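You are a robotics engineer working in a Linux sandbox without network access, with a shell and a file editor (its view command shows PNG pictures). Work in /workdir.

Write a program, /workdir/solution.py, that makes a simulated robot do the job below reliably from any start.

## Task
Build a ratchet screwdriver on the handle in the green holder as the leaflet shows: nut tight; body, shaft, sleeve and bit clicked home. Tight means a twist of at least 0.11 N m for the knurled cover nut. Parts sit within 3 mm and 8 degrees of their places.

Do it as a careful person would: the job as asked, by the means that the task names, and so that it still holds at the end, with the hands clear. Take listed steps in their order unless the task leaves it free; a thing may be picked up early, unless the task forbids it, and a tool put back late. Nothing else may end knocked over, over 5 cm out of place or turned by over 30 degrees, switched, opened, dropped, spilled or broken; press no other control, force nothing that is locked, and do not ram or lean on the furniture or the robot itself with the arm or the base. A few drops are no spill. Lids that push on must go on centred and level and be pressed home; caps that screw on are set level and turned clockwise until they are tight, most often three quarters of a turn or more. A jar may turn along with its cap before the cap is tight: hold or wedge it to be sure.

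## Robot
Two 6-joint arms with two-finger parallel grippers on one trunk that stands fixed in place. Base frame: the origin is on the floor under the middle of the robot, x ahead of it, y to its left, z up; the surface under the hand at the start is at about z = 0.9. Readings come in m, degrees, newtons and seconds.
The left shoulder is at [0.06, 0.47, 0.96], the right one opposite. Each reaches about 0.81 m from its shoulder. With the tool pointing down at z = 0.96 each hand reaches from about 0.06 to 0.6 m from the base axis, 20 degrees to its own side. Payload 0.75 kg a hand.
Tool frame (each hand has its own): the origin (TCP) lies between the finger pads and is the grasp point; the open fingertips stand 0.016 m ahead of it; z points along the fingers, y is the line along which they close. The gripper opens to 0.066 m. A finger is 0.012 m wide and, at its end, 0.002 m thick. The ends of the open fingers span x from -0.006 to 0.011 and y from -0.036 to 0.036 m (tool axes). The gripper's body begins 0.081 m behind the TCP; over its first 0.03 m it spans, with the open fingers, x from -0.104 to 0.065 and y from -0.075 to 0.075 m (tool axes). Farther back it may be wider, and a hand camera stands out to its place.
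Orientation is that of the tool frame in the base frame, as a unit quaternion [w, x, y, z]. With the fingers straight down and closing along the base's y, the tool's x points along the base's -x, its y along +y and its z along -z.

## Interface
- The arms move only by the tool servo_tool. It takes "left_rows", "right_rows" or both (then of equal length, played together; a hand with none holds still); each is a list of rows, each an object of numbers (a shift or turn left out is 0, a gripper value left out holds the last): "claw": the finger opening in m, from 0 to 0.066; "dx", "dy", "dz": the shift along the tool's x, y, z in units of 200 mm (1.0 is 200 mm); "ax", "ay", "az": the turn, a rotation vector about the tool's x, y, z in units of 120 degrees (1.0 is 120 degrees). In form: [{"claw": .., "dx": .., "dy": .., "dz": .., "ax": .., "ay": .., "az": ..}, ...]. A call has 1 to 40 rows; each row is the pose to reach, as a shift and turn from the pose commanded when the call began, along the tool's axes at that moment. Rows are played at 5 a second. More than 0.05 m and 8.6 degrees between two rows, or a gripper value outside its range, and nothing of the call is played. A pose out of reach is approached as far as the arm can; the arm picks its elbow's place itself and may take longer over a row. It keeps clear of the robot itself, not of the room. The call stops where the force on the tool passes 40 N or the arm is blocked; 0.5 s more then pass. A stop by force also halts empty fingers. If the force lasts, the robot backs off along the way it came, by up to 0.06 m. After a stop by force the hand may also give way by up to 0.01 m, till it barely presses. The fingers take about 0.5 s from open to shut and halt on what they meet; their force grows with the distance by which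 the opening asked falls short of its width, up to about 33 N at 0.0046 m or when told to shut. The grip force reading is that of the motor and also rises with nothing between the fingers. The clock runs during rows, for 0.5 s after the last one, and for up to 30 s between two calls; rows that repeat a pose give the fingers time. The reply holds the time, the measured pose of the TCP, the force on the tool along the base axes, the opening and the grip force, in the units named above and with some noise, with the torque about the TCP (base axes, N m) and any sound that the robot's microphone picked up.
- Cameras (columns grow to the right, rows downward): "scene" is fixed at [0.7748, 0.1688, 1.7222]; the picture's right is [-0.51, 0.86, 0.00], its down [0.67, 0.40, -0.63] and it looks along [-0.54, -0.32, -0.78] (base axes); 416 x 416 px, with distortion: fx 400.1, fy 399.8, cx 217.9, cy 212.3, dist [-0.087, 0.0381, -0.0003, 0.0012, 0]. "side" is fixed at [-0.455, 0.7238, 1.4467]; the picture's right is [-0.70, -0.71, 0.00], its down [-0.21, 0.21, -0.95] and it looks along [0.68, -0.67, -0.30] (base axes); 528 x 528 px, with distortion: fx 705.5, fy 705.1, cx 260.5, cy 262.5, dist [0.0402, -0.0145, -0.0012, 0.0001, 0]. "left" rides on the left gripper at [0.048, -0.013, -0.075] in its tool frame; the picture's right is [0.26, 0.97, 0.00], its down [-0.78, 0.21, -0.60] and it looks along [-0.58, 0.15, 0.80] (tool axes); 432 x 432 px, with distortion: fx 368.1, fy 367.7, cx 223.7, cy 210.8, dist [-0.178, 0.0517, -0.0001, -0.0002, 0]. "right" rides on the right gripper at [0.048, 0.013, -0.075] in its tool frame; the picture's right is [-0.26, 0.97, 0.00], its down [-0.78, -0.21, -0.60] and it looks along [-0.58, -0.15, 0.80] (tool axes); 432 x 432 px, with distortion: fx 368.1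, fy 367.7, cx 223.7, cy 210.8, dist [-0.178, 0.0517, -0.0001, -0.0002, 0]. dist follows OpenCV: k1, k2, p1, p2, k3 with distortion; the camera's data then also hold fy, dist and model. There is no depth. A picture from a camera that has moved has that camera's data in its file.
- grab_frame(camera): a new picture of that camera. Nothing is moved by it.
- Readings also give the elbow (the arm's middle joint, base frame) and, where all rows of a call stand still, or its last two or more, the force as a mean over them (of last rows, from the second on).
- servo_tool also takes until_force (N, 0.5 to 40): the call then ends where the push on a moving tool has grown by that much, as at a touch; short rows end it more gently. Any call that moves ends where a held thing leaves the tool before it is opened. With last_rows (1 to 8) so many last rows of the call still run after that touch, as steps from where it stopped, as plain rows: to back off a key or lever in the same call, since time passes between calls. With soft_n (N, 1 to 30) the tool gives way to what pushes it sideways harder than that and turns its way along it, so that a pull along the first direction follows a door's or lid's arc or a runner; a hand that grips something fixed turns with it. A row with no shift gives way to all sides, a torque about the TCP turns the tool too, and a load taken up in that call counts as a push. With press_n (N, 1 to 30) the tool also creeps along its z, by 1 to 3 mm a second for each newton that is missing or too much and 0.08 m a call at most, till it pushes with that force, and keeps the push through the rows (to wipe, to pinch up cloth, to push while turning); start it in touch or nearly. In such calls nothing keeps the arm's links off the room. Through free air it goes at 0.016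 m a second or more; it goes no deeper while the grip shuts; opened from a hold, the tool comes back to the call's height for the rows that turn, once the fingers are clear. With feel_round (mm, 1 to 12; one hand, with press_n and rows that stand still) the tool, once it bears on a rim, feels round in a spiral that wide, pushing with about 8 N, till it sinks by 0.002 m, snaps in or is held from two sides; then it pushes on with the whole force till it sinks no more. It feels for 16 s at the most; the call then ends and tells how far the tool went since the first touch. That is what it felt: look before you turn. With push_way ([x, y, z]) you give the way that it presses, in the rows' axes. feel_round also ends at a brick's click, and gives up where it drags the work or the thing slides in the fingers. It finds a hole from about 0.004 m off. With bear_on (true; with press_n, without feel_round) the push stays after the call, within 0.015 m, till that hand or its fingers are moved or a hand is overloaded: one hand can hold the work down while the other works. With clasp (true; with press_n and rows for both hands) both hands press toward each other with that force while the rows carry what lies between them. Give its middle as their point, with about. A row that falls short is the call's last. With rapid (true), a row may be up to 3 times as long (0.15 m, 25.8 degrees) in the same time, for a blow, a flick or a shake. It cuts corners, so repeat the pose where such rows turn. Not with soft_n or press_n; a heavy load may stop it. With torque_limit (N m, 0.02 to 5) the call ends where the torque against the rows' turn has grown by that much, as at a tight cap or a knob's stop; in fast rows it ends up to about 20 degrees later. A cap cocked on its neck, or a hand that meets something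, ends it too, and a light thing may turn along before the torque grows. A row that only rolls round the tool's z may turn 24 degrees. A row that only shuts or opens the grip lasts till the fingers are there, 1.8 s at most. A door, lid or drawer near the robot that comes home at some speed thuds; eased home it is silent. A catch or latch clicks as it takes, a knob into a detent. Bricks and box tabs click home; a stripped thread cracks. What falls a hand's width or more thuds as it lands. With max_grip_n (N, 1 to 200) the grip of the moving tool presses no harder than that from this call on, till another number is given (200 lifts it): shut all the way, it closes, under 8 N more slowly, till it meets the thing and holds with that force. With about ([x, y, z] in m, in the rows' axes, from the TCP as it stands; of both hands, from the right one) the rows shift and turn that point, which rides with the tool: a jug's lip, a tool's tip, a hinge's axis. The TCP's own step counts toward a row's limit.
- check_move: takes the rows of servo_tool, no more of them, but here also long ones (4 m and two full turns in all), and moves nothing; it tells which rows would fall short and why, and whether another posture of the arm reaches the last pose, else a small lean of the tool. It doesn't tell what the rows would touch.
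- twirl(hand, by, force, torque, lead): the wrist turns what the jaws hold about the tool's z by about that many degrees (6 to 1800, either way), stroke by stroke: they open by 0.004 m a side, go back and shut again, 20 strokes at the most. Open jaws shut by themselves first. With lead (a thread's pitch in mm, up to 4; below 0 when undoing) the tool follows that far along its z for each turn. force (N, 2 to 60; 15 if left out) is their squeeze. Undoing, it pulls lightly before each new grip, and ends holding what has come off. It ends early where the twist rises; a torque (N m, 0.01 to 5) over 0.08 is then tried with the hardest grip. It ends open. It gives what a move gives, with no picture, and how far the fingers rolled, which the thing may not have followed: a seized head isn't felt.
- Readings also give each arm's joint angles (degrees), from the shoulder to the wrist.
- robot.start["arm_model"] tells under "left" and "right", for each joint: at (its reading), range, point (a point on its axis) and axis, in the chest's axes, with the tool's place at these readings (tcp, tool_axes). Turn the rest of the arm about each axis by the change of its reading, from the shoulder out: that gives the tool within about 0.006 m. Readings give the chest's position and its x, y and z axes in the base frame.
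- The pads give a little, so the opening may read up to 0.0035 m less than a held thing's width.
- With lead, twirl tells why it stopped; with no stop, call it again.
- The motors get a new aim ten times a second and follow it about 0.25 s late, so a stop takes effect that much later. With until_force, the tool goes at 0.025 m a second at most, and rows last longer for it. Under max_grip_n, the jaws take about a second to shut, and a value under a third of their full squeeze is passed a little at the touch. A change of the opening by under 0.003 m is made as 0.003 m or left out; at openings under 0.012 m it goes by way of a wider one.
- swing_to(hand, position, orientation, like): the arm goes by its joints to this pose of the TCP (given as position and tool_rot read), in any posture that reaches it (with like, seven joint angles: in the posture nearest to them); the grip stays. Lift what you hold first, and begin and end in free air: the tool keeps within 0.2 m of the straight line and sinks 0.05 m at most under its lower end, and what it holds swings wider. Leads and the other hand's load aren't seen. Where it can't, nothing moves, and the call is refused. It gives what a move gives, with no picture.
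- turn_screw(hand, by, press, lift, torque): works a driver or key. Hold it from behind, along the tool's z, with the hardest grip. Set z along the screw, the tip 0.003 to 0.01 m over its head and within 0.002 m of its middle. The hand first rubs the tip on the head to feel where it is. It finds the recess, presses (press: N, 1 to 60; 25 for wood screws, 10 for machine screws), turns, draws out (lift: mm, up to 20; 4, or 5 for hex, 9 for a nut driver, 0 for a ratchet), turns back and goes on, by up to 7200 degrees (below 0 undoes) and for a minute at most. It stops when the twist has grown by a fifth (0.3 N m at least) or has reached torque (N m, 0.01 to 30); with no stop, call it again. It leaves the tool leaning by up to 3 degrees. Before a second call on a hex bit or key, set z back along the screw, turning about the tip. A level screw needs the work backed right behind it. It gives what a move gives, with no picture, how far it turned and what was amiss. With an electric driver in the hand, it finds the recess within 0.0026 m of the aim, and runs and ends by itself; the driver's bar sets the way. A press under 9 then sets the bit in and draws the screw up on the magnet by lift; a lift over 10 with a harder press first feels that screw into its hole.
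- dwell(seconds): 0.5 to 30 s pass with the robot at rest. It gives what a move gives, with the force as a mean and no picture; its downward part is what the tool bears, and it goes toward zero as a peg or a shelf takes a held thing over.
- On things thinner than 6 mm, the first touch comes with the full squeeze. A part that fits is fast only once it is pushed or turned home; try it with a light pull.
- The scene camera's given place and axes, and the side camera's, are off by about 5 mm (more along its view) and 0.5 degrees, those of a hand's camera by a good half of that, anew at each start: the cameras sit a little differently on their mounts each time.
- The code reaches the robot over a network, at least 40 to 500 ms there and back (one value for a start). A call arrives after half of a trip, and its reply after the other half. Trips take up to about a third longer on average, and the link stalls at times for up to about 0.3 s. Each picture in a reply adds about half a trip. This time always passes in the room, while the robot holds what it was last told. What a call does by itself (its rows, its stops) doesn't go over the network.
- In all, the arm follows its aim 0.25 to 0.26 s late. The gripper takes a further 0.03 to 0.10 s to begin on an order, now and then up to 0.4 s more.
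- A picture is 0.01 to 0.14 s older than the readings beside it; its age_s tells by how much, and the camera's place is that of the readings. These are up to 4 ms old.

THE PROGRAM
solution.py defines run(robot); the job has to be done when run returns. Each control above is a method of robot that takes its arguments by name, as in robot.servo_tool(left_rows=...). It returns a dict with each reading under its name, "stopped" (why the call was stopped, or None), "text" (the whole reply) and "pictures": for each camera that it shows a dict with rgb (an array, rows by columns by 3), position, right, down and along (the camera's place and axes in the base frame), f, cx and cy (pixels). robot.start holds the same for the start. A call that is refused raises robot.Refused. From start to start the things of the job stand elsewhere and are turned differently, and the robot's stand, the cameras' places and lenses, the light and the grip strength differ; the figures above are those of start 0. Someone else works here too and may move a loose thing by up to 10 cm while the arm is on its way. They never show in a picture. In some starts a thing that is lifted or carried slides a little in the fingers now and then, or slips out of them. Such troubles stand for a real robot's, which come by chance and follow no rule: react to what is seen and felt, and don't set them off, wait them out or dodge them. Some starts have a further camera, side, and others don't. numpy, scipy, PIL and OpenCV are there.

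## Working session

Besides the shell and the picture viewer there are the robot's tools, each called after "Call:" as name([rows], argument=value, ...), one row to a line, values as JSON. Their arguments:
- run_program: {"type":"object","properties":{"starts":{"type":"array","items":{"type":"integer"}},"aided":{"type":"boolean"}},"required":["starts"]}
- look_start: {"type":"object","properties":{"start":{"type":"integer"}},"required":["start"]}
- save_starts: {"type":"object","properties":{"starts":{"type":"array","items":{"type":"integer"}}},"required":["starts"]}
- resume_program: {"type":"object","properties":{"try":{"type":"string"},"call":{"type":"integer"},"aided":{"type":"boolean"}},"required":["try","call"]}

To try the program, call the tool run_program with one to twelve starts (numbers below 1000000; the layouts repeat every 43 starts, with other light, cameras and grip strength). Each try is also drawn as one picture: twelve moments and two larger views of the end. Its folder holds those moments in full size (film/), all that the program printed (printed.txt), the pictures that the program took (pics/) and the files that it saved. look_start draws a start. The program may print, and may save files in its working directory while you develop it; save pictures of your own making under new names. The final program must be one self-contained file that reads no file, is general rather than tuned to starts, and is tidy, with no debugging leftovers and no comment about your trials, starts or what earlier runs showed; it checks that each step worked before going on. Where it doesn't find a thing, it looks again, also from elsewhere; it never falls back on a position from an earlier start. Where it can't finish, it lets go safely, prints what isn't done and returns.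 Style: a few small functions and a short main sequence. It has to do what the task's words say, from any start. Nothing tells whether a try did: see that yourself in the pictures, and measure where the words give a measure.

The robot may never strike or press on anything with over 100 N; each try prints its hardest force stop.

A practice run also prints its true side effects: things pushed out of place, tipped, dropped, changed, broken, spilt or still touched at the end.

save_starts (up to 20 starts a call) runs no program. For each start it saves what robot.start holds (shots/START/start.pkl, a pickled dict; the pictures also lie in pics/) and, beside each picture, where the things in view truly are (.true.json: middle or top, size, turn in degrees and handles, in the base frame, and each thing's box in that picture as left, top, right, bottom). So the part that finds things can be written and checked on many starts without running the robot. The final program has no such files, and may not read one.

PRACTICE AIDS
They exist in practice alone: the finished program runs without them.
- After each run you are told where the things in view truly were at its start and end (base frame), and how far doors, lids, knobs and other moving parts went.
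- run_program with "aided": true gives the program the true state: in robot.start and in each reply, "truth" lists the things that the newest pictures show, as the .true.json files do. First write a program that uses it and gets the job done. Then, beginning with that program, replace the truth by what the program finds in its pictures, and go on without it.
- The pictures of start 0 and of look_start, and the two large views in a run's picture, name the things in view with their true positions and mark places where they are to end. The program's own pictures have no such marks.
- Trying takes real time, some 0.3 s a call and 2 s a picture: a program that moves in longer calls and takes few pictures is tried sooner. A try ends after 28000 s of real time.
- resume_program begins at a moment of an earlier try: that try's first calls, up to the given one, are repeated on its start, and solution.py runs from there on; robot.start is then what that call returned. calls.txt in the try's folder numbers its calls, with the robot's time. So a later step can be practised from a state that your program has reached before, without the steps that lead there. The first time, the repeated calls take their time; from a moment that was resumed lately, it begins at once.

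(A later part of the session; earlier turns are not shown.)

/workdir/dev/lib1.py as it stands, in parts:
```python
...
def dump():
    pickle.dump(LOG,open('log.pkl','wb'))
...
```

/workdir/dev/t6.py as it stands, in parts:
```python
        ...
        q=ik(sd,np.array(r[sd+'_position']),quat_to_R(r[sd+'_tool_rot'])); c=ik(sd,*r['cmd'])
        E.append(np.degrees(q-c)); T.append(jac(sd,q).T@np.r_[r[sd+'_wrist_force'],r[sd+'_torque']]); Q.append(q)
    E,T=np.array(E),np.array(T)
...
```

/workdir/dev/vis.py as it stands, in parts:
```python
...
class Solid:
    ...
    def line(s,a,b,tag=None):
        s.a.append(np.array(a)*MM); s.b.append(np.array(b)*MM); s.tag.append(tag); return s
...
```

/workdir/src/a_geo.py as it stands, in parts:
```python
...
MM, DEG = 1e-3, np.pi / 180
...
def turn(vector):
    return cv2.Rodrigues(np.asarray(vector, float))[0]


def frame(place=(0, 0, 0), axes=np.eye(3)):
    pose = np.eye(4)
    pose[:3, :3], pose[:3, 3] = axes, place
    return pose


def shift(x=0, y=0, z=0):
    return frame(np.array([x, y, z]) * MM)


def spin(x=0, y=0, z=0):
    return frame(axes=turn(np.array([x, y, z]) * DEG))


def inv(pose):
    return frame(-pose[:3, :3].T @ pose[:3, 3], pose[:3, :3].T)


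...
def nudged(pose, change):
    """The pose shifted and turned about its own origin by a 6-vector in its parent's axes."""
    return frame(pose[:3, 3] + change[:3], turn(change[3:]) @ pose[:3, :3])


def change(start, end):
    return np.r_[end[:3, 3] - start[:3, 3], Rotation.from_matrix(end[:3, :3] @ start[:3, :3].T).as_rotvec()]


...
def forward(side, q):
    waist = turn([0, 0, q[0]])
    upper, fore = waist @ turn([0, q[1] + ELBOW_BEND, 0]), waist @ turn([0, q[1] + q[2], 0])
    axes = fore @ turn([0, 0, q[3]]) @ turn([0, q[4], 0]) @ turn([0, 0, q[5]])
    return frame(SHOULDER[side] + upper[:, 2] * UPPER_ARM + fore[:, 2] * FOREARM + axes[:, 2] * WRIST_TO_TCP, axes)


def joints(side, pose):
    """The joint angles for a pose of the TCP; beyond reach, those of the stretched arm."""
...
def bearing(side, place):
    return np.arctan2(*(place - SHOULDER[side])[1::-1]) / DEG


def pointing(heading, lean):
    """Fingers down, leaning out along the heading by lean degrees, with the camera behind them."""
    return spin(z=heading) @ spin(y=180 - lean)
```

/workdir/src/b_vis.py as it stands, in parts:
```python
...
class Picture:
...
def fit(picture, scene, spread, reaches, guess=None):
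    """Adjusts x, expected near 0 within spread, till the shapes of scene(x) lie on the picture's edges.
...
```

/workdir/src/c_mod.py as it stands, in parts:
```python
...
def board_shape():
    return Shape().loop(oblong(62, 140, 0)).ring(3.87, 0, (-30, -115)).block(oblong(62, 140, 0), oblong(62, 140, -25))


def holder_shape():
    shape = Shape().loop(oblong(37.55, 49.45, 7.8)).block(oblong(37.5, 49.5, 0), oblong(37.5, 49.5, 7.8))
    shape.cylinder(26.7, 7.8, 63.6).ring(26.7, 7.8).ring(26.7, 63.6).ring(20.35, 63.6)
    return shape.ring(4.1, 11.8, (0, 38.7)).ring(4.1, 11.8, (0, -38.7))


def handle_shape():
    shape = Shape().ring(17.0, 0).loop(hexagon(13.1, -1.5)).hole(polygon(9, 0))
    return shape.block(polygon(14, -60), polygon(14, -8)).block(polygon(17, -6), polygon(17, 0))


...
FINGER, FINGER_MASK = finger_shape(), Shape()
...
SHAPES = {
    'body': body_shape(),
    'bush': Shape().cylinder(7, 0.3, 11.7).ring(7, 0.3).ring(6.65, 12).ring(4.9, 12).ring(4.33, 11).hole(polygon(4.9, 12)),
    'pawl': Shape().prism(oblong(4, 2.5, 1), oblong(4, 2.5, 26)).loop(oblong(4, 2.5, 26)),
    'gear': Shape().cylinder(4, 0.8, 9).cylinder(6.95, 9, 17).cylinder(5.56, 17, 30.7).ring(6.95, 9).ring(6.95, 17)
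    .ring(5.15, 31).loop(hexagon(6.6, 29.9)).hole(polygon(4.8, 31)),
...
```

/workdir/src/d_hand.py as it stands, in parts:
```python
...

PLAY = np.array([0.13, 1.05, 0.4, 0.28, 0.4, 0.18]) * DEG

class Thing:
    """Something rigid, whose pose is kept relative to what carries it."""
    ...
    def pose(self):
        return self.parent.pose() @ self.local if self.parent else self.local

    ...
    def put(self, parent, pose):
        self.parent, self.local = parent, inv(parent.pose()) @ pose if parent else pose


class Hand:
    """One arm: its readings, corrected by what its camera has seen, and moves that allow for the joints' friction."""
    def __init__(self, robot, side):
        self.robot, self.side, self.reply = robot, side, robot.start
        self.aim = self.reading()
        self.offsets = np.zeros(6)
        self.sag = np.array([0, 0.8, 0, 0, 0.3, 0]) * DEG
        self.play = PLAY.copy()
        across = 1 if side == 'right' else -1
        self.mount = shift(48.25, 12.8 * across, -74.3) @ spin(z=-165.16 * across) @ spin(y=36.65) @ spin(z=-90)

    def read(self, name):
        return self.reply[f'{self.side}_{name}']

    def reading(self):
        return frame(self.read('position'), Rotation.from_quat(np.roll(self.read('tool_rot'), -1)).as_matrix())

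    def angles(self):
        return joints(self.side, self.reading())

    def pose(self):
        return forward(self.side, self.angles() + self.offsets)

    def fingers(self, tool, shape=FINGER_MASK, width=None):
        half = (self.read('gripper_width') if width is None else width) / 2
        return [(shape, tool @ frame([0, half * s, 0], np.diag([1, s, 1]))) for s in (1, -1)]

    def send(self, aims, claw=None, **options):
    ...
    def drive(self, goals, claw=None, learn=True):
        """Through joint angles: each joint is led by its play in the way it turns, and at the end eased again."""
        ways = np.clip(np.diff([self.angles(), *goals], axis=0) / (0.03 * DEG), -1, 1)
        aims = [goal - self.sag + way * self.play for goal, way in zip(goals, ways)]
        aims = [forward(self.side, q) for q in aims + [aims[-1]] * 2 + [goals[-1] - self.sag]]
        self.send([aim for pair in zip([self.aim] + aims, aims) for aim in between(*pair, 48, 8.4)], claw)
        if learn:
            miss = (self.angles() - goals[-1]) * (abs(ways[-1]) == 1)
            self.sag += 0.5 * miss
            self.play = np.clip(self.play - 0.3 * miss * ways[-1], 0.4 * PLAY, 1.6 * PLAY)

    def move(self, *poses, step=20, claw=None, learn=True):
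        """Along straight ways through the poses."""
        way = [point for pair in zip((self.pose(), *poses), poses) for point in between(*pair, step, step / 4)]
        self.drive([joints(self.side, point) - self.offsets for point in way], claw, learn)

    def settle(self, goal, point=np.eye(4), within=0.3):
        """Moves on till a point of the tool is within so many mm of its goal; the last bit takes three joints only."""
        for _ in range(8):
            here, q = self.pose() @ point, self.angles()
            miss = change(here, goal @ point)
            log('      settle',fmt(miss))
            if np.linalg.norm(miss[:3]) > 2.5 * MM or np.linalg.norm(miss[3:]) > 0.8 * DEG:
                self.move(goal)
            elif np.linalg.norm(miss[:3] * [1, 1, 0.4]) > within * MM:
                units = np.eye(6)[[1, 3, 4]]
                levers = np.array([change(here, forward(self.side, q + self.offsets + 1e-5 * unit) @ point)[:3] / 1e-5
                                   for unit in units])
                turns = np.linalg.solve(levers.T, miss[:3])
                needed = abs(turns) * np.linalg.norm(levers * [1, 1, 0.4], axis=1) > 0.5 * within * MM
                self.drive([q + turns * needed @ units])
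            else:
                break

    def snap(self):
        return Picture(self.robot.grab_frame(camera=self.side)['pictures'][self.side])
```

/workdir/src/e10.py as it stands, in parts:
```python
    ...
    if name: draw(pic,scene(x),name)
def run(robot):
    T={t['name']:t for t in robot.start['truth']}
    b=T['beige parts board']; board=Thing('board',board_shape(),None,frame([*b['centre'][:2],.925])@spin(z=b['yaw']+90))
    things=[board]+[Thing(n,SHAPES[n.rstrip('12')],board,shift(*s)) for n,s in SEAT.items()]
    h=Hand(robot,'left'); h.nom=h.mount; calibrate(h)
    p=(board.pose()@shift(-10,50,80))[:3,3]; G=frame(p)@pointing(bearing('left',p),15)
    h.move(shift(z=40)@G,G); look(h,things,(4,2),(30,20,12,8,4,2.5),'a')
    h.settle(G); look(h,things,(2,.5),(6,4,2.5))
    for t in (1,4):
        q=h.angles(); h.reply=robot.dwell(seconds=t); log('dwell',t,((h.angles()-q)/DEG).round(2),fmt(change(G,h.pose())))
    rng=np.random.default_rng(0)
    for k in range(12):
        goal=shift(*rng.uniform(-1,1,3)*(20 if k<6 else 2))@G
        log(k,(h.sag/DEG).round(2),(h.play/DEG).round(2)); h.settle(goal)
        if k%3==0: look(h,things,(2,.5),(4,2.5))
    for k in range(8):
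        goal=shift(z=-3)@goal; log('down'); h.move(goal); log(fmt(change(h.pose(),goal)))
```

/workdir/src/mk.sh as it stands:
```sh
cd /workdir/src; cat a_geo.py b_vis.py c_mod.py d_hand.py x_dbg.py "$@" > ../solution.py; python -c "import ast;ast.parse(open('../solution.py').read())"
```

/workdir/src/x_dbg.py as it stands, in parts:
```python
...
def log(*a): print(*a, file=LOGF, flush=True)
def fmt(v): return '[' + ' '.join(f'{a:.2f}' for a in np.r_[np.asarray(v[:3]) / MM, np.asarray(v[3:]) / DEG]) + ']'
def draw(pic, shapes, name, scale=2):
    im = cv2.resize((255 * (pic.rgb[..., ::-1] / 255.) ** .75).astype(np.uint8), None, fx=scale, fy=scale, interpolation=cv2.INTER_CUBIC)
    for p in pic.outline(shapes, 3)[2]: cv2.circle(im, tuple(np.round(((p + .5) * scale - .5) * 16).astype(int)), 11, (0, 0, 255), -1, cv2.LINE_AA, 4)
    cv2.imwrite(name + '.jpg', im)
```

```bash
cd /workdir; cat runs/007_start3/log.txt | cut -c1-120
```

```text
mount [2.22 -1.98 -2.26 0.06 0.35 0.12] [0.21 0.16 0.12 0.09 0.11 0.05] 0.81
   look [-0.29 -1.35 1.59 -1.26 0.44 -1.13] sd [0.13 0.09 0.11 0.05 0.09 0.04] 0.71 pic-read [1.10 0.97 0.21 0.03 0.01 -
      settle [-0.21 1.45 -4.49 1.79 -0.08 1.08]
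      settle [-0.38 -0.66 0.54 -0.12 0.11 -0.02]
      settle [0.00 0.52 -3.80 0.68 0.51 -0.09]
      settle [0.62 -0.54 -0.17 -0.09 -0.17 -0.14]
      settle [-0.10 0.44 0.81 0.06 -0.10 -0.14]
      settle [0.01 0.14 0.12 0.10 0.00 -0.14]
   look [-0.16 -0.21 -0.20 0.01 0.05 0.01] sd [0.12 0.08 0.10 0.05 0.09 0.04] 0.71 pic-read [0.86 0.66 -0.23 0.02 0.06 -
dwell 1 [ 0.   -0.   -0.01 -0.    0.02  0.  ] [-0.17 -0.35 -0.22 -0.09 0.05 0.15]
dwell 4 [ 0.01 -0.02 -0.03 -0.    0.05  0.01] [-0.17 -0.25 0.08 -0.09 0.05 0.15]
0 [ 0.01  0.37  0.1   0.07 -0.02 -0.08] [0.14 1.   0.42 0.25 0.2  0.21]
      settle [5.65 -8.96 -18.44 0.09 -0.05 -0.15]
      settle [0.78 -1.06 -0.18 -0.19 -0.30 -0.01]
      settle [-0.24 0.40 -0.08 0.10 0.09 0.01]
      settle [0.07 -0.38 -0.29 0.01 -0.12 0.03]
      settle [0.34 1.11 -0.52 0.38 -0.15 -0.05]
      settle [0.08 -0.88 -0.57 -0.09 -0.10 -0.13]
      settle [-0.15 1.01 0.40 0.13 -0.20 -0.22]
      settle [-0.11 -0.78 0.25 -0.34 -0.12 -0.15]
   look [-0.32 0.15 0.12 0.04 -0.02 -0.07] sd [0.09 0.07 0.09 0.05 0.08 0.04] 0.71 pic-read [0.68 0.89 0.06 0.09 0.05 -0
1 [ 0.05  0.43  0.1  -0.02  0.08 -0.04] [0.16 0.97 0.42 0.11 0.16 0.24]
      settle [-24.44 22.49 34.76 0.15 -0.08 -0.26]
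      settle [0.32 0.84 -0.05 0.18 -0.00 -0.02]
      settle [0.25 -0.85 0.00 -0.25 0.18 0.03]
      settle [0.05 -0.06 -0.31 -0.08 0.25 -0.02]
2 [ 0.01  0.43  0.11  0.06  0.09 -0.08] [0.14 0.97 0.41 0.14 0.21 0.22]
      settle [23.65 -3.41 -15.07 -0.08 0.25 -0.02]
      settle [0.54 -1.86 -1.18 0.13 -0.13 -0.06]
      settle [0.50 0.03 0.37 0.61 -0.21 -0.14]
      settle [0.40 0.23 0.07 0.61 -0.21 -0.13]
      settle [-0.88 -0.49 -0.17 0.27 0.17 -0.20]
      settle [-0.19 0.32 -0.31 0.56 -0.07 -0.26]
      settle [0.52 -0.27 -0.30 0.36 -0.25 -0.30]
      settle [0.01 0.72 -0.01 0.51 -0.19 -0.29]
3 [ 0.12  0.24  0.23 -0.09  0.19  0.03] [0.07 1.08 0.48 0.17 0.21 0.16]
      settle [13.86 3.58 -21.63 0.36 -0.25 -0.30]
      settle [0.43 1.27 -0.38 -0.05 0.14 0.04]
      settle [0.26 0.07 -0.73 -0.49 0.34 0.25]
      settle [0.26 0.28 -0.33 -0.54 0.22 0.21]
      settle [-0.72 -0.63 -0.10 -0.81 0.47 0.21]
      settle [0.30 0.09 1.29 0.06 -0.14 0.18]
      settle [-0.42 0.17 0.78 0.26 0.05 0.22]
      settle [-0.51 -0.02 0.49 0.11 -0.02 0.22]
   look [0.35 -0.07 -0.05 0.01 0.02 0.06] sd [0.08 0.06 0.08 0.05 0.08 0.04] 0.67 pic-read [0.93 0.88 0.01 0.02 0.03 -0.
4 [0.03 0.43 0.24 0.06 0.1  0.05] [0.13 1.15 0.48 0.23 0.18 0.14]
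      settle [-3.66 -31.53 29.42 0.10 -0.05 0.12]
      settle [-0.82 -0.04 0.37 -0.08 0.01 0.19]
      settle [-0.32 0.86 0.06 0.02 -0.03 0.20]
      settle [-0.32 0.76 -0.04 0.02 -0.03 0.20]
      settle [0.50 -0.43 -0.11 -0.27 -0.18 0.05]
      settle [-0.01 -0.23 -0.33 -0.16 -0.22 0.06]
5 [0.07 0.55 0.18 0.09 0.1  0.19] [0.15 1.14 0.44 0.28 0.29 0.23]
      settle [-27.28 32.96 -7.86 -0.16 -0.22 0.06]
      settle [-0.51 0.09 -1.82 0.23 0.12 -0.16]
      settle [0.78 0.40 -0.75 0.35 -0.17 -0.13]
      settle [0.11 -0.80 -0.30 -0.06 -0.01 -0.28]
      settle [0.28 0.99 0.86 0.26 -0.16 -0.40]
      settle [0.12 -1.11 -0.78 -0.11 0.12 -0.45]
      settle [0.39 0.50 0.88 0.12 -0.23 -0.51]
      settle [0.39 0.50 0.38 0.13 -0.23 -0.51]
6 [0.1  0.4  0.11 0.09 0.04 0.14] [0.14 1.08 0.48 0.11 0.27 0.26]
      settle [12.89 -14.26 -3.72 -0.06 0.21 -0.57]
      settle [1.24 0.37 1.47 -0.06 -0.26 -0.15]
      settle [-0.26 -0.06 1.10 -0.15 0.15 -0.09]
      settle [0.43 0.64 -0.33 0.24 0.11 -0.27]
      settle [0.33 0.65 -0.53 0.24 0.11 -0.26]
      settle [0.07 -1.35 -0.47 -0.30 0.33 -0.22]
      settle [0.44 1.03 -0.41 0.18 0.25 -0.39]
      settle [-0.64 -0.18 -0.45 -0.15 0.63 -0.46]
   look [-0.01 -0.22 -0.05 -0.11 0.01 -0.03] sd [0.12 0.08 0.10 0.05 0.09 0.04] 0.7 pic-read [0.70 0.55 -0.24 -0.02 0.04
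7 [0.04 0.43 0.18 0.02 0.19 0.01] [0.17 1.13 0.52 0.11 0.17 0.29]
      settle [0.28 0.66 2.05 -0.11 0.14 -0.42]
      settle [-0.31 1.33 0.68 0.00 0.72 -0.43]
      settle [0.55 1.08 0.69 0.27 0.03 0.14]
      settle [-0.00 -0.52 -0.66 -0.15 0.21 0.10]
      settle [0.68 0.59 -0.18 0.03 -0.01 -0.02]
      settle [-0.30 0.07 -0.64 -0.20 0.34 -0.03]
      settle [-0.31 0.16 -0.65 -0.04 0.40 -0.13]
      settle [0.11 -0.22 0.77 -0.40 0.16 -0.08]
8 [0.01 0.45 0.29 0.11 0.14 0.06] [0.19 1.18 0.59 0.12 0.25 0.26]
      settle [2.07 -0.78 0.76 -0.19 0.32 -0.18]
      settle [0.16 0.07 -0.10 0.02 1.10 -0.30]
      settle [0.24 0.43 -0.99 0.11 0.07 -0.33]
      settle [0.45 0.16 1.52 -0.34 -0.37 -0.26]
      settle [-0.26 0.65 -0.80 0.01 -0.14 -0.25]
      settle [-0.67 0.25 -0.70 0.01 -0.12 -0.21]
      settle [0.23 0.96 -0.63 0.14 -0.44 -0.31]
      settle [-0.14 -0.63 1.12 -0.53 -0.53 -0.25]
9 [-0.05  0.46  0.26 -0.05  0.16 -0.17] [0.21 1.04 0.57 0.19 0.17 0.29]
      settle [1.61 1.47 -3.40 0.09 -0.30 -0.43]
      settle [-1.44 -0.27 -0.10 0.12 0.24 0.11]
      settle [-0.86 0.64 -0.34 0.39 0.01 0.16]
      settle [0.16 -0.83 0.18 0.00 -0.32 0.16]
      settle [0.54 0.76 -0.36 0.37 -0.36 0.09]
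      settle [-0.63 -0.15 -0.50 0.03 0.03 0.13]
      settle [-0.53 -0.15 -0.50 -0.01 -0.07 0.14]
      settle [0.35 0.46 -0.54 0.26 -0.31 0.18]
   look [-0.12 0.37 0.09 0.09 -0.03 0.07] sd [0.12 0.08 0.10 0.05 0.09 0.04] 0.7 pic-read [0.45 0.78 0.09 0.06 0.02 0.01
10 [ 0.03  0.44  0.27  0.15  0.06 -0.04] [0.16 1.05 0.56 0.11 0.16 0.21]
      settle [-0.97 -2.68 -1.34 -0.46 -0.27 0.17]
      settle [0.40 0.18 -0.06 -0.02 -0.09 0.17]
      settle [0.31 0.18 -0.36 0.02 0.01 0.17]
      settle [-0.11 0.67 -0.27 0.17 0.08 0.17]
      settle [-0.21 0.37 -0.57 0.17 0.08 0.17]
      settle [-0.21 0.37 -0.57 0.17 0.08 0.17]
      settle [0.00 0.29 0.94 -0.21 -0.25 0.17]
      settle [-0.19 -0.02 -0.65 -0.11 -0.05 0.06]
11 [ 0.02  0.44  0.25 -0.02  0.1   0.06] [0.16 1.01 0.57 0.21 0.2  0.26]
      settle [0.05 0.33 -0.05 -0.12 -0.05 0.17]
      settle [-0.05 0.33 -0.35 -0.12 -0.05 0.17]
      settle [0.25 0.23 -0.65 -0.11 -0.05 0.06]
      settle [-1.34 -0.48 -0.61 -0.34 0.29 0.01]
      settle [0.06 0.03 -0.63 -0.21 -0.03 -0.10]
down
[0.92 0.83 -0.57 0.07 -0.27 -0.17]
down
[-0.91 -0.11 0.85 -0.02 0.16 -0.10]
down
[-0.04 0.30 0.72 0.04 -0.23 0.14]
down
[-0.18 0.27 0.30 0.37 0.00 0.13]
down
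[0.35 -0.14 -0.34 -0.20 0.11 0.06]
down
[0.59 0.35 -0.39 0.22 -0.06 0.10]
down
[-0.37 -1.27 -1.12 -0.39 0.17 -0.24]
down
[-0.16 0.01 1.22 -0.00 0.06 0.18]
```

```bash
cd /workdir/src; python - <<'E'
s=open('e10.py').read()
s=s[:s.index("def run(robot)")]+'''def run(robot):
    h=Hand(robot,'right'); data=[]
    p=np.array([.42,-.2,1.10]); G=frame(p)@pointing(bearing('right',p),15)
    h.move(shift(z=40)@G,G); h.move(G); h.move(G)
    c=joints('right',h.aim)
    for j,amp in ((0,.06),(1,.25),(2,.12),(3,.12),(4,.12)):
        seq=list(np.arange(1,13))+list(np.arange(11,-13,-1))+list(np.arange(-11,1))+[3,0,-3,0,6,0,-6,0,2,4,2,4,2,0,0,0]
        for k in seq:
            q=c.copy(); q[j]+=k*amp*DEG
            h.send([forward('right',q)]*2); data.append((j,q,h.reading(),h.reply['clock'],h.read('joint angles')))
    pickle.dump(data,open('d.pkl','wb'))
'''
open('e11.py','w').write(s)
E
sh mk.sh e11.py
```

```text
(no output)
```

Call:
run_program(starts=[3], aided=true)

```text
start 3: the program ran to its end; ended at 321 s after 323 calls; force stops 0; side effects: none; picture: runs/008_start3/film.png
truly, at the start (base frame, m): small bronze bush middle [0.332, 0.205, 0.931], turned -90.0 degrees; steel pawl middle [0.332, 0.16, 0.929], turned -90.0 degrees; steel pawl middle [0.332, 0.115, 0.929], turned -90.0 degrees; ratchet gear middle [0.392, 0.136, 0.932], turned -90.0 degrees; fluted selector collar middle [0.392, 0.038, 0.932], turned -90.0 degrees; rod magnet middle [0.332, 0.07, 0.928], turned -90.0 degrees; ratchet body middle [0.392, 0.196, 0.927], turned -90.0 degrees; knurled cover nut middle [0.392, -0.02, 0.934], turned -90.0 degrees; screwdriver shaft middle [0.392, 0.086, 0.95], turned -90.0 degrees; bit holder sleeve middle [0.332,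 0.025, 0.94], turned -90.0 degrees; new cross-head bit middle [0.356, -0.079, 0.903], turned -97.0 degrees; bare screwdriver handle middle [0.373, -0.17, 0.962], turned -90.0 degrees; beige parts board middle [0.362, 0.095, 0.912], turned -90.0 degrees; screwdriver leaflet middle [0.571, -0.199, 1.033], turned -86.0 degrees
truly, at the end (base frame, m): small bronze bush middle [0.332, 0.205, 0.931], turned -90.0 degrees; steel pawl middle [0.332, 0.16, 0.929], turned -90.0 degrees; steel pawl middle [0.332, 0.115, 0.929], turned -90.0 degrees; ratchet gear middle [0.392, 0.136, 0.932], turned -90.0 degrees; fluted selector collar middle [0.392, 0.038, 0.932], turned -90.0 degrees; rod magnet middle [0.332, 0.07, 0.928], turned -90.0 degrees; ratchet body middle [0.392, 0.196, 0.927], turned -90.0 degrees; knurled cover nut middle [0.392, -0.02, 0.934], turned -90.0 degrees; screwdriver shaft middle [0.392, 0.086, 0.95], turned -90.0 degrees; bit holder sleeve middle [0.332, 0.025, 0.94], turned -90.0 degrees; new cross-head bit middle [0.356, -0.079, 0.903], turned -97.0 degrees; bare screwdriver handle middle [0.373, -0.17, 0.962], turned -90.0 degrees; screwdriver leaflet middle [0.571, -0.199, 1.033], turned -86.0 degrees; beige parts board middle [0.362, 0.095, 0.912], turned -90.0 degrees; deep twenty-four millimetre socket middle [0.449, -0.581, 0.938], turned -79.0 degrees; deep nineteen millimetre socket middle [0.374, -0.581, 0.938], turned -99.0 degrees
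```

```bash
cd /workdir; cat > /tmp/p.py <<'E'
import pickle,sys,numpy as np
exec(open('/workdir/src/a_geo.py').read())
D=pickle.load(open(sys.argv[1],'rb'))
im=np.full((800,1500,3),255,np.uint8)
for j in range(5):
    d=[a for a in D if a[0]==j]; q0=d[-1][1]; u=np.eye(6)[j]
    lev=(forward('right',q0+u*1e-6)-forward('right',q0))[:3,3]/1e-6
    c=np.array([(a[1][j]-q0[j])/DEG for a in d]); P=np.array([a[2][:3,3] for a in d]); m=(P-forward('right',q0)[:3,3])@lev/(lev@lev)/DEG; m-=m[:48].mean()
    S=abs(c).max()*1.1; o=np.array([250+500*(j%3),200+400*(j//3)])
    pts=(o+np.c_[c,-m]/S*[240,190]).astype(int)
    cv2.line(im,tuple(o-[240,-190]),tuple(o+[240,-190]),(200,200,200))
    cv2.polylines(im,[pts[:48]],False,(255,0,0)); cv2.polylines(im,[pts[47:]],False,(0,0,255))
    for p in pts: cv2.circle(im,tuple(p),2,(0,0,0),-1)
    cv2.putText(im,f'j{j} range {S:.2f} lever {np.linalg.norm(lev):.2f}',tuple(o-[230,170]),0,.6,(0,0,0))
    print(j,np.c_[c,m][47:].round(2).tolist())
cv2.imwrite('v/a.png',im)
E
python /tmp/p.py runs/008_start3/d.pkl
```

```text
0 [[0.0, -0.23], [0.18, 0.06], [0.0, 0.06], [-0.18, -0.08], [0.0, -0.08], [0.36, 0.15], [0.0, 0.07], [-0.36, -0.27], [0.0, -0.1], [0.12, -0.07], [0.24, 0.07], [0.12, 0.07], [0.24, 0.07], [0.12, 0.07], [0.0, -0.01], [0.0, -0.01], [0.0, -0.02]]
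1 [[0.0, -0.83], [0.75, -0.25], [0.0, -0.25], [-0.75, -0.27], [0.0, -0.28], [1.5, 0.43], [0.0, 0.46], [-1.5, -0.53], [0.0, -0.52], [0.5, -0.44], [1.0, 0.13], [0.5, 0.06], [1.0, 0.08], [0.5, 0.08], [0.0, 0.07], [0.0, 0.09], [0.0, 0.08]]
2 [[0.0, -0.3], [0.36, -0.1], [0.0, -0.12], [-0.36, -0.37], [0.0, -0.39], [0.72, 0.4], [0.0, 0.23], [-0.72, -0.46], [0.0, -0.38], [0.24, 0.03], [0.48, 0.09], [0.24, 0.13], [0.48, 0.11], [0.24, 0.12], [0.0, 0.1], [0.0, 0.05], [0.0, 0.03]]
3 [[0.0, -0.16], [0.36, 0.35], [0.0, 0.1], [-0.36, 0.1], [0.0, 0.1], [0.72, 0.52], [0.0, 0.28], [-0.72, -0.56], [0.0, -0.05], [0.24, 0.03], [0.48, 0.47], [0.24, 0.47], [0.48, 0.45], [0.24, 0.45], [0.0, 0.21], [0.0, 0.21], [0.0, 0.19]]
4 [[0.0, -0.12], [0.36, -0.13], [0.0, -0.11], [-0.36, -0.13], [0.0, -0.03], [0.72, 0.61], [0.0, 0.21], [-0.72, -0.46], [0.0, -0.49], [0.24, -0.06], [0.48, -0.03], [0.24, -0.0], [0.48, 0.0], [0.24, 0.03], [0.0, -0.01], [0.0, -0.03], [0.0, -0.03]]
```

View /workdir/v/a.png

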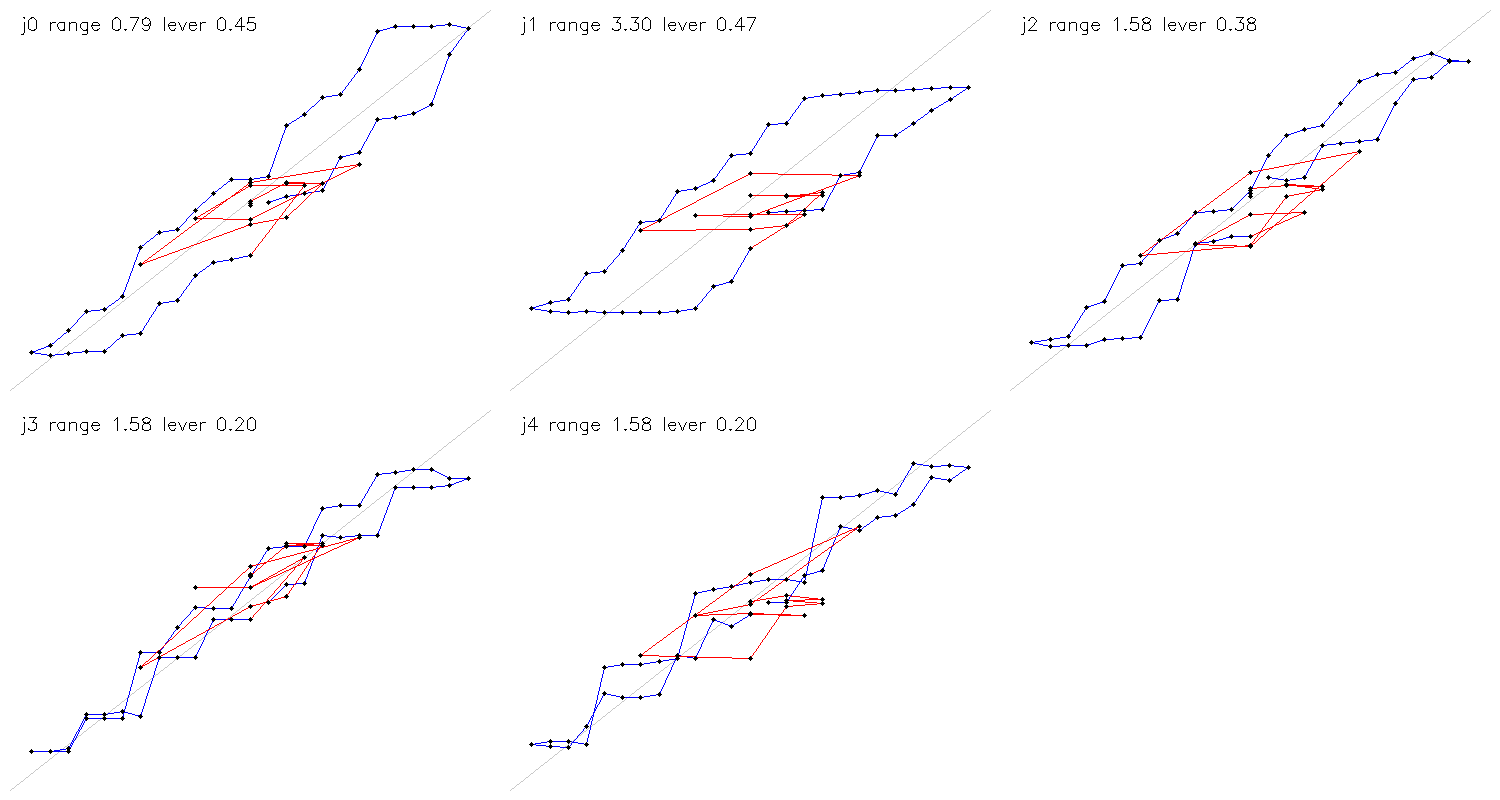

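```bash
cd /workdir/src; python - <<'E'
s=open('e10.py').read()
s=s[:s.index("def run(robot)")]+'''def run(robot):
    h=Hand(robot,'right'); rng=np.random.default_rng(1)
    p=np.array([.42,-.2,1.10]); G=frame(p)@pointing(bearing('right',p),15)
    h.move(shift(z=40)@G,G); h.move(G); h.move(G)
    c=joints('right',h.aim); P0=h.reading()
    for name,D,prof in (('wrist',[0,0,0,1.2,1.2,0],[1,1,0,0]),('wrist slow',[0,0,0,1.2,1.2,0],[1,1,.66,.33,0,0]),('wrist small',[0,0,0,.8,.8,0],[1,1,0,0]),('wrist big',[0,0,0,2.5,2.5,0],[1,1,0,0]),('base',[.6,0,1.2,0,0,0],[1,1,0,0]),('base slow',[.6,0,1.2,0,0,0],[1,1,.66,.33,0,0]),('all',[.6,-3,1.2,1.4,-1.4,0],[1,1,0,0]),('all slow',[.6,-3,1.2,1.4,-1.4,0],[1,1,.75,.5,.25,0,0])):
        D=np.array(D)*DEG; E=[]
        for k in range(12):
            q=c+rng.uniform(-1,1,6)*np.array([.15,.2,.2,.4,.4,0])*DEG*(D!=0)
            h.send([forward('right',q+D*f) for f in prof])
            E.append((G[:3,:3].T@(h.reading()-forward('right',q))[:3,3])/MM)
        E=np.array(E); log(name,'mean',E.mean(0).round(2),'sd',E.std(0).round(2)); log('   x',E[:,0].round(1)); log('   y',E[:,1].round(1))
'''
open('e11.py','w').write(s)
E
sh mk.sh e11.py
```

```text
(no output)
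```

Call:
run_program(starts=[3], aided=true)

```text
start 3: the program ran to its end; ended at 156 s after 99 calls; force stops 0; side effects: none; picture: runs/009_start3/film.png
truly, at the start (base frame, m): small bronze bush middle [0.332, 0.205, 0.931], turned -90.0 degrees; steel pawl middle [0.332, 0.16, 0.929], turned -90.0 degrees; steel pawl middle [0.332, 0.115, 0.929], turned -90.0 degrees; ratchet gear middle [0.392, 0.136, 0.932], turned -90.0 degrees; fluted selector collar middle [0.392, 0.038, 0.932], turned -90.0 degrees; rod magnet middle [0.332, 0.07, 0.928], turned -90.0 degrees; ratchet body middle [0.392, 0.196, 0.927], turned -90.0 degrees; knurled cover nut middle [0.392, -0.02, 0.934], turned -90.0 degrees; screwdriver shaft middle [0.392, 0.086, 0.95], turned -90.0 degrees; bit holder sleeve middle [0.332, 0.025, 0.94], turned -90.0 degrees; new cross-head bit middle [0.356, -0.079, 0.903], turned -97.0 degrees; bare screwdriver handle middle [0.373, -0.17, 0.962], turned -90.0 degrees; beige parts board middle [0.362, 0.095, 0.912], turned -90.0 degrees; screwdriver leaflet middle [0.571, -0.199, 1.033], turned -86.0 degrees
truly, at the end (base frame, m): small bronze bush middle [0.332, 0.205, 0.931], turned -90.0 degrees; steel pawl middle [0.332, 0.16, 0.929], turned -90.0 degrees; steel pawl middle [0.332, 0.115, 0.929], turned -90.0 degrees; ratchet gear middle [0.392, 0.136, 0.932], turned -90.0 degrees; fluted selector collar middle [0.392, 0.038, 0.932], turned -90.0 degrees; rod magnet middle [0.332, 0.07, 0.928], turned -90.0 degrees; ratchet body middle [0.392, 0.196, 0.927], turned -90.0 degrees; knurled cover nut middle [0.392, -0.02, 0.934], turned -90.0 degrees; screwdriver shaft middle [0.392, 0.086, 0.95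], turned -90.0 degrees; bit holder sleeve middle [0.332, 0.025, 0.94], turned -90.0 degrees; new cross-head bit middle [0.356, -0.079, 0.903], turned -97.0 degrees; bare screwdriver handle middle [0.373, -0.17, 0.962], turned -90.0 degrees; screwdriver leaflet middle [0.571, -0.199, 1.033], turned -86.0 degrees; beige parts board middle [0.362, 0.095, 0.912], turned -90.0 degrees; deep twenty-four millimetre socket middle [0.449, -0.581, 0.938], turned -79.0 degrees; deep nineteen millimetre socket middle [0.374, -0.581, 0.938], turned -99.0 degrees
```

```bash
cd /workdir; cat runs/009_start3/log.txt
```

```text
wrist mean [ 1.71 -0.5   3.69] sd [0.72 0.45 0.48]
   x [1.7 1.5 0.4 1.4 1.4 2.2 2.6 3.3 1.4 2.1 1.5 1.1]
   y [-0.1  0.2 -0.7 -0.3  0.4 -0.7 -0.4 -0.8 -1.3 -0.9 -0.6 -0.7]
wrist slow mean [ 1.6  -0.72  2.24] sd [0.61 0.37 0.44]
   x [1.6 2.1 1.3 1.2 2.5 0.8 1.4 2.7 2.  1.9 0.7 1. ]
   y [-0.5 -0.8 -0.2 -0.6 -0.9 -1.2 -0.4 -0.8 -1.  -0.7 -1.4 -0.1]
wrist small mean [ 1.53 -0.26  1.47] sd [0.66 0.74 0.21]
   x [2.1 2.1 2.4 2.2 1.9 1.2 1.7 0.9 0.5 0.3 1.2 1.8]
   y [ 0.9  0.8  0.2  0.1  0.2  0.4 -0.6 -0.7 -1.3 -0.9 -1.3 -0.7]
wrist big mean [ 2.04 -0.78  1.24] sd [0.66 0.47 0.26]
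   x [1.3 1.9 2.9 1.3 1.1 2.4 1.4 2.8 1.8 3.1 2.5 2. ]
   y [-0.  -1.1  0.1 -0.7 -0.7 -1.6 -0.8 -0.8 -1.3 -0.9 -0.3 -1. ]
base mean [ 2.7  -0.51  3.04] sd [1.03 0.61 1.6 ]
   x [3.6 1.7 1.9 3.5 1.5 1.2 2.5 2.7 2.1 3.4 4.3 4.2]
   y [-0.9  0.2 -1.5 -1.1 -0.6 -1.2  0.1  0.2  0.  -0.2 -1.2 -0.1]
base slow mean [ 2.53 -0.66  2.26] sd [0.5  0.4  0.57]
   x [1.9 2.6 2.1 2.7 2.3 3.3 2.1 1.8 2.8 2.8 2.6 3.5]
   y [-1.3 -0.7 -0.5 -0.6 -0.8 -0.4 -0.7 -1.2 -0.7 -0.5  0.4 -0.8]
all mean [ 2.19 -0.52 -3.96] sd [0.79 0.82 0.8 ]
   x [2.  2.3 3.  2.5 2.4 2.8 3.6 2.3 2.2 1.2 0.7 1.2]
   y [ 1.  -0.5 -0.6  0.1 -1.5 -1.6 -1.3 -0.7 -1.  -1.2  0.6  0.4]
all slow mean [ 2.2  -0.17 -3.36] sd [0.53 0.47 0.4 ]
   x [1.3 2.4 2.1 2.9 2.2 2.5 1.7 3.3 1.8 1.7 2.  2.5]
   y [-1.1 -0.7 -0.1  0.5 -0.6  0.3 -0.1 -0.4 -0.4  0.3  0.3  0. ]
```

```bash
cd /workdir/src; python - <<'E'
s=open('d_hand.py').read()
s=s.replace("PLAY = np.array([0.13, 1.05, 0.4, 0.28, 0.4, 0.18]) * DEG","PLAY = np.array([0.13, 1.0, 0.35, 0.17, 0.25, 0.17]) * DEG")
s=s.replace("        self.play = PLAY.copy()\n","").replace("way * self.play","way * PLAY")
old=s[s.index("            miss = (self.angles() - goals[-1])"):s.index("    def move(self")]
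s=s.replace(old,"""            self.sag += np.array([0.25, 0.7, 0.35, 0.25, 0.35, 0.25]) * (self.angles() - goals[-1]) * (abs(ways[-1]) == 1)

""")
old=s[s.index("    def settle(self"):s.index("    def snap(self)")]
s=s.replace(old,'''    def levers(self, point):
        """How far a point of the tool moves for each joint's turn."""
        q = self.angles() + self.offsets
        return np.array([(forward(self.side, q + 1e-5 * unit) - forward(self.side, q)) @ point[:, 3] / 1e-5
                         for unit in np.eye(6)])[:, :3]

    def settle(self, goal, point, within):
        """Brings a point of the tool to within so many mm of its goal, sideways.

        The joints stick and slip, so the last bit is tried with the wrist alone, from a run-up, till it fits."""
        for count in range(16):
            miss = change(self.pose() @ point, goal @ point)
            turns = np.linalg.solve(self.levers(point)[[1, 3, 4]].T, miss[:3])
            needed = abs(turns) * np.linalg.norm(self.levers(point)[[1, 3, 4]], axis=1) > np.array([1, within, within]) * MM
            if np.linalg.norm(miss[:3]) > 3.5 * MM or np.linalg.norm(miss[3:]) > 1.1 * DEG:
                self.move(goal)
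            elif needed.any():
                run_up = -np.sign(turns) * np.array([0, 0.7, 0.7]) * DEG * (abs(turns) < 0.4 * DEG)
                self.drive([self.angles() + step * needed @ np.eye(6)[[1, 3, 4]] for step in (run_up, run_up, turns)])
            else:
                break
        log('      settle',count,fmt(miss))

    def grip(self, opening, force=200):
        self.send([self.aim] * 2, opening, max_grip_n=force)
        return self.read('gripper_width') / MM

''')
s=s.replace("        ways = np.clip(np.diff([self.angles(), *goals], axis=0) / (0.03 * DEG), -1, 1)\n","""        ways = np.clip(np.diff([self.angles(), *goals], axis=0) / (0.03 * DEG), -1, 1)
        for k in range(1, len(ways)):
            ways[k] = np.where(ways[k] == 0, ways[k - 1], ways[k])
""")
open('d_hand.py','w').write(s)
E
cat > e_base.py <<'E'
SEAT={'body':(30,100,-20),'gear':(30,40,-9),'shaft':(30,-10,-12),'collar':(30,-58,0),'nut':(30,-116,0),'bush':(-30,110,0),'pawl1':(-30,65,-9),'pawl2':(-30,20,-9),'magnet':(-30,-25,-4),'sleeve':(-30,-70,0)}
TIP=shift(3.9,0,16)
N=[0]; SHOTS=[]
def calibrate(h):
    pic=Picture(h.robot.start['pictures'][h.side])
    x,sd,o,m=fit(pic,lambda x:h.fingers(inv(h.mount@nudged(np.eye(4),x)),FINGER),np.array([.002,.002,.004,.004,.004,.004]),(30,20,12,6,4,2.5))
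    h.mount=h.mount@nudged(np.eye(4),x); log('mount',fmt(x),fmt(sd),m.mean().round(2))
def look(h,things,sp,reaches,name='',free={},data=None):
    r=h.robot.grab_frame(camera=h.side); pic=Picture(r['pictures'][h.side]); tool=h.pose(); fg=h.fingers(inv(h.mount))
    keys=list(free)
    def scene(x):
        t=nudged(tool,x[:6]); c=inv(t@h.mount); out=[]
        for th in things:
            L=th.local
            if th in free:
                i=6+6*keys.index(th); P=free[th][0]; L=P@nudged(np.eye(4),x[i:i+6])@inv(P)@L
            out.append((th.shape,c@(t if th.parent is h else th.parent.pose() if th.parent else np.eye(4))@L))
        return out+fg
    spread=np.concatenate([np.repeat([sp[0]*MM,sp[1]*DEG],3)]+[np.array(free[k][1])*np.repeat([MM,DEG],3) for k in keys])
    x,sd,o,m=fit(pic,scene,spread,reaches)
    N[0]+=1; draw(pic,scene(x),f'{N[0]:02d}{name}')
    SHOTS.append((name,h.side,r['pictures'][h.side],[(t.name,s[1]) for t,s in zip(things,scene(x))],h.mount,h.read('gripper_width')))
    log('   look',N[0],name,fmt(x[:6]),'sd',fmt(sd[:6]),' '.join(f'{t.name}:{m[o==k].mean():.2f}/{(o==k).sum()}' for k,t in enumerate(things) if (o==k).any()))
    for k,th in enumerate(keys):
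        P=free[th][0]; th.local=P@nudged(np.eye(4),x[6+6*k:12+6*k])@inv(P)@th.local; log('       ',th.name,fmt(x[6+6*k:12+6*k]),'sd',fmt(sd[6+6*k:12+6*k]))
    h.offsets=joints(h.side,nudged(tool,x[:6]))-h.angles()
    return r
def truth(r,*words):
    for t in r.get('truth',[]):
        if any(w in t['name'] for w in words): log('     truth',t['name'],t['centre'],'yaw',t['yaw'],'tilt',t['tilt'],t['foot_top_z'])
def force(h): return np.array(h.read('wrist_force')),h.read('gripper_width'),h.read('grip_force'),h.reply['stopped'],[l for l in h.reply['text'].split('\n') if not l.startswith(('left','right','chest','clock'))]
def setup(robot):
    T={t['name']:t for t in robot.start['truth']}
    b=T['beige parts board']; board=Thing('board',board_shape(),None,frame([*b['centre'][:2],.925])@spin(z=b['yaw']+90))
    P={n:Thing(n,SHAPES[n.rstrip('12')],board,shift(*s)) for n,s in SEAT.items()}
    holder=Thing('holder',holder_shape(),None,frame([*T['bare screwdriver handle']['centre'][:2],.9])); handle=Thing('handle',handle_shape(),holder,shift(z=115))
    L,R=Hand(robot,'left'),Hand(robot,'right'); calibrate(L); calibrate(R)
    return board,P,holder,handle,L,R
def at(pose,heading,lean): return frame(pose[:3,3])@pointing(heading,lean)@inv(TIP)
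E
cat > e12.py <<'E'
def run(robot):
    board,P,holder,handle,L,R=setup(robot); things=[board]+list(P.values())
    # observer: right hand, level view of a spot over the board
    spot=board.pose()@shift(-5,-20,130)
    obs=frame(spot[:3,3]+np.array([-.02,-.07,.02]))@pointing(80,58)
    R.move(shift(z=60)@obs,obs)
    first=True
    for n,gz,w in (('body',31,31),('gear',21,11),('pawl1',18,5),('bush',5,14),('magnet',8,6),('shaft',63,11)):
        t=P[n]; home=t.local.copy(); g=t.pose()@shift(z=gz); hd=0 if n=='pawl1' else -30
        G=at(g,hd,12); log(n,(joints('left',G)/DEG).round(0))
        L.move(shift(z=100 if n!='shaft' else 45)@G,shift(z=40)@G,claw=w+16)
        look(L,things,(4,2) if first else (1.5,.4),(30,20,12,8,4,2.5) if first else (10,6,4,2.5),n+'_hover'); first=False
        L.move(shift(z=18)@G); L.settle(shift(z=18)@G,TIP,1); L.move(G,step=6); L.settle(G,TIP,.5)
        look(L,things,(.7,.2),(4,2.5),n+'_at'); L.settle(G,TIP,.5)
        before=L.pose(); L.grip(0); log('  grip',force(L),fmt(change(before,L.pose())))
        t.put(L,t.pose()); t.local[:3,3]-=[0,(t.local@shift(z=gz))[1,3],0]
        free={t:(TIP,[.7,.2,.7,.5,2,2])}
        truth(look(L,things,(.7,.2),(4,2.5),n+'_shut',free),n.rstrip('12'))
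        L.move(shift(z=30)@L.pose(),step=5); log('  up',force(L))
        truth(look(L,things,(1,.2),(6,4,2.5),n+'_up',free),n.rstrip('12'))
        up=L.pose()
        show=at(spot@shift(z=-30 if n!='shaft' else 10),-30,12); L.move(shift(z=50)@up,show)
        for k in range(2):
            r=robot.grab_frame(camera='right'); cv2.imwrite(f'side_{n}{k}.png',r['pictures']['right']['rgb'][...,::-1]); truth(r,n.rstrip('12'))
            if k==0: L.move(at(spot@shift(z=-30 if n!='shaft' else 10),-80,12))
        L.move(shift(z=50)@up,up)
        look(L,things,(1,.2),(6,4,2.5),n+'_back',free)
        # put back
        goal=board.pose()@home@inv(t.local); depth=-home[2,3]/MM
        L.settle(shift(z=depth+3)@goal,t.local,.3)
        L.move(shift(z=-1)@goal,step=3,learn=False); log('  down',force(L),fmt(change(goal@t.local,L.pose()@t.local)))
        L.grip(w+10); t.put(board,board.pose()@home)
        L.move(shift(z=30)@L.pose(),step=8)
        truth(look(L,things,(1,.2),(6,4,2.5),n+'_left',{t:(t.local,[.5,.5,.5,1,1,2])}),n.rstrip('12'))
        L.move(shift(z=60)@L.pose())
    pickle.dump(SHOTS,open('shots.pkl','wb'))
E
sh mk.sh e_base.py e12.py
```

```text
(no output)
```

Call:
run_program(starts=[3], aided=true)

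```text
start 3: the program ran to its end; ended at 310 s after 193 calls; force stops 0; side effects: none; picture: runs/010_start3/film.png
truly, at the start (base frame, m): small bronze bush middle [0.332, 0.205, 0.931], turned -90.0 degrees; steel pawl middle [0.332, 0.16, 0.929], turned -90.0 degrees; steel pawl middle [0.332, 0.115, 0.929], turned -90.0 degrees; ratchet gear middle [0.392, 0.136, 0.932], turned -90.0 degrees; fluted selector collar middle [0.392, 0.038, 0.932], turned -90.0 degrees; rod magnet middle [0.332, 0.07, 0.928], turned -90.0 degrees; ratchet body middle [0.392, 0.196, 0.927], turned -90.0 degrees; knurled cover nut middle [0.392, -0.02, 0.934], turned -90.0 degrees; screwdriver shaft middle [0.392, 0.086, 0.95], turned -90.0 degrees; bit holder sleeve middle [0.332, 0.025, 0.94], turned -90.0 degrees; new cross-head bit middle [0.356, -0.079, 0.903], turned -97.0 degrees; bare screwdriver handle middle [0.373, -0.17, 0.962], turned -90.0 degrees; beige parts board middle [0.362, 0.095, 0.912], turned -90.0 degrees; screwdriver leaflet middle [0.571, -0.199, 1.033], turned -86.0 degrees
truly, at the end (base frame, m): small bronze bush middle [0.331, 0.205, 0.931], turned -90.0 degrees; steel pawl middle [0.332, 0.16, 0.929], turned -90.0 degrees; steel pawl middle [0.332, 0.115, 0.929], turned -90.0 degrees; ratchet gear middle [0.392, 0.135, 0.932], turned -89.0 degrees; fluted selector collar middle [0.392, 0.037, 0.932], turned -90.0 degrees; rod magnet middle [0.332, 0.071, 0.928], turned -91.0 degrees; ratchet body middle [0.392, 0.195, 0.927], turned -90.0 degrees; knurled cover nut middle [0.392, -0.021, 0.934], turned -90.0 degrees; screwdriver shaft middle [0.392, 0.086, 0.95], turned -89.0 degrees; bit holder sleeve middle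 [0.332, 0.025, 0.94], turned -90.0 degrees; new cross-head bit middle [0.356, -0.079, 0.903], turned -97.0 degrees; beige parts board middle [0.362, 0.095, 0.912], turned -90.0 degrees; bare screwdriver handle middle [0.373, -0.17, 0.962], turned -90.0 degrees; screwdriver leaflet middle [0.571, -0.199, 1.033], turned -86.0 degrees; yellow rag middle [0.68, 0.16, 0.903], its own corners [[0.535, 0.265, 0.902], [0.57, 0.028, 0.904], [0.823, 0.057, 0.901], [0.791, 0.301, 0.903]], 95% lying open
```

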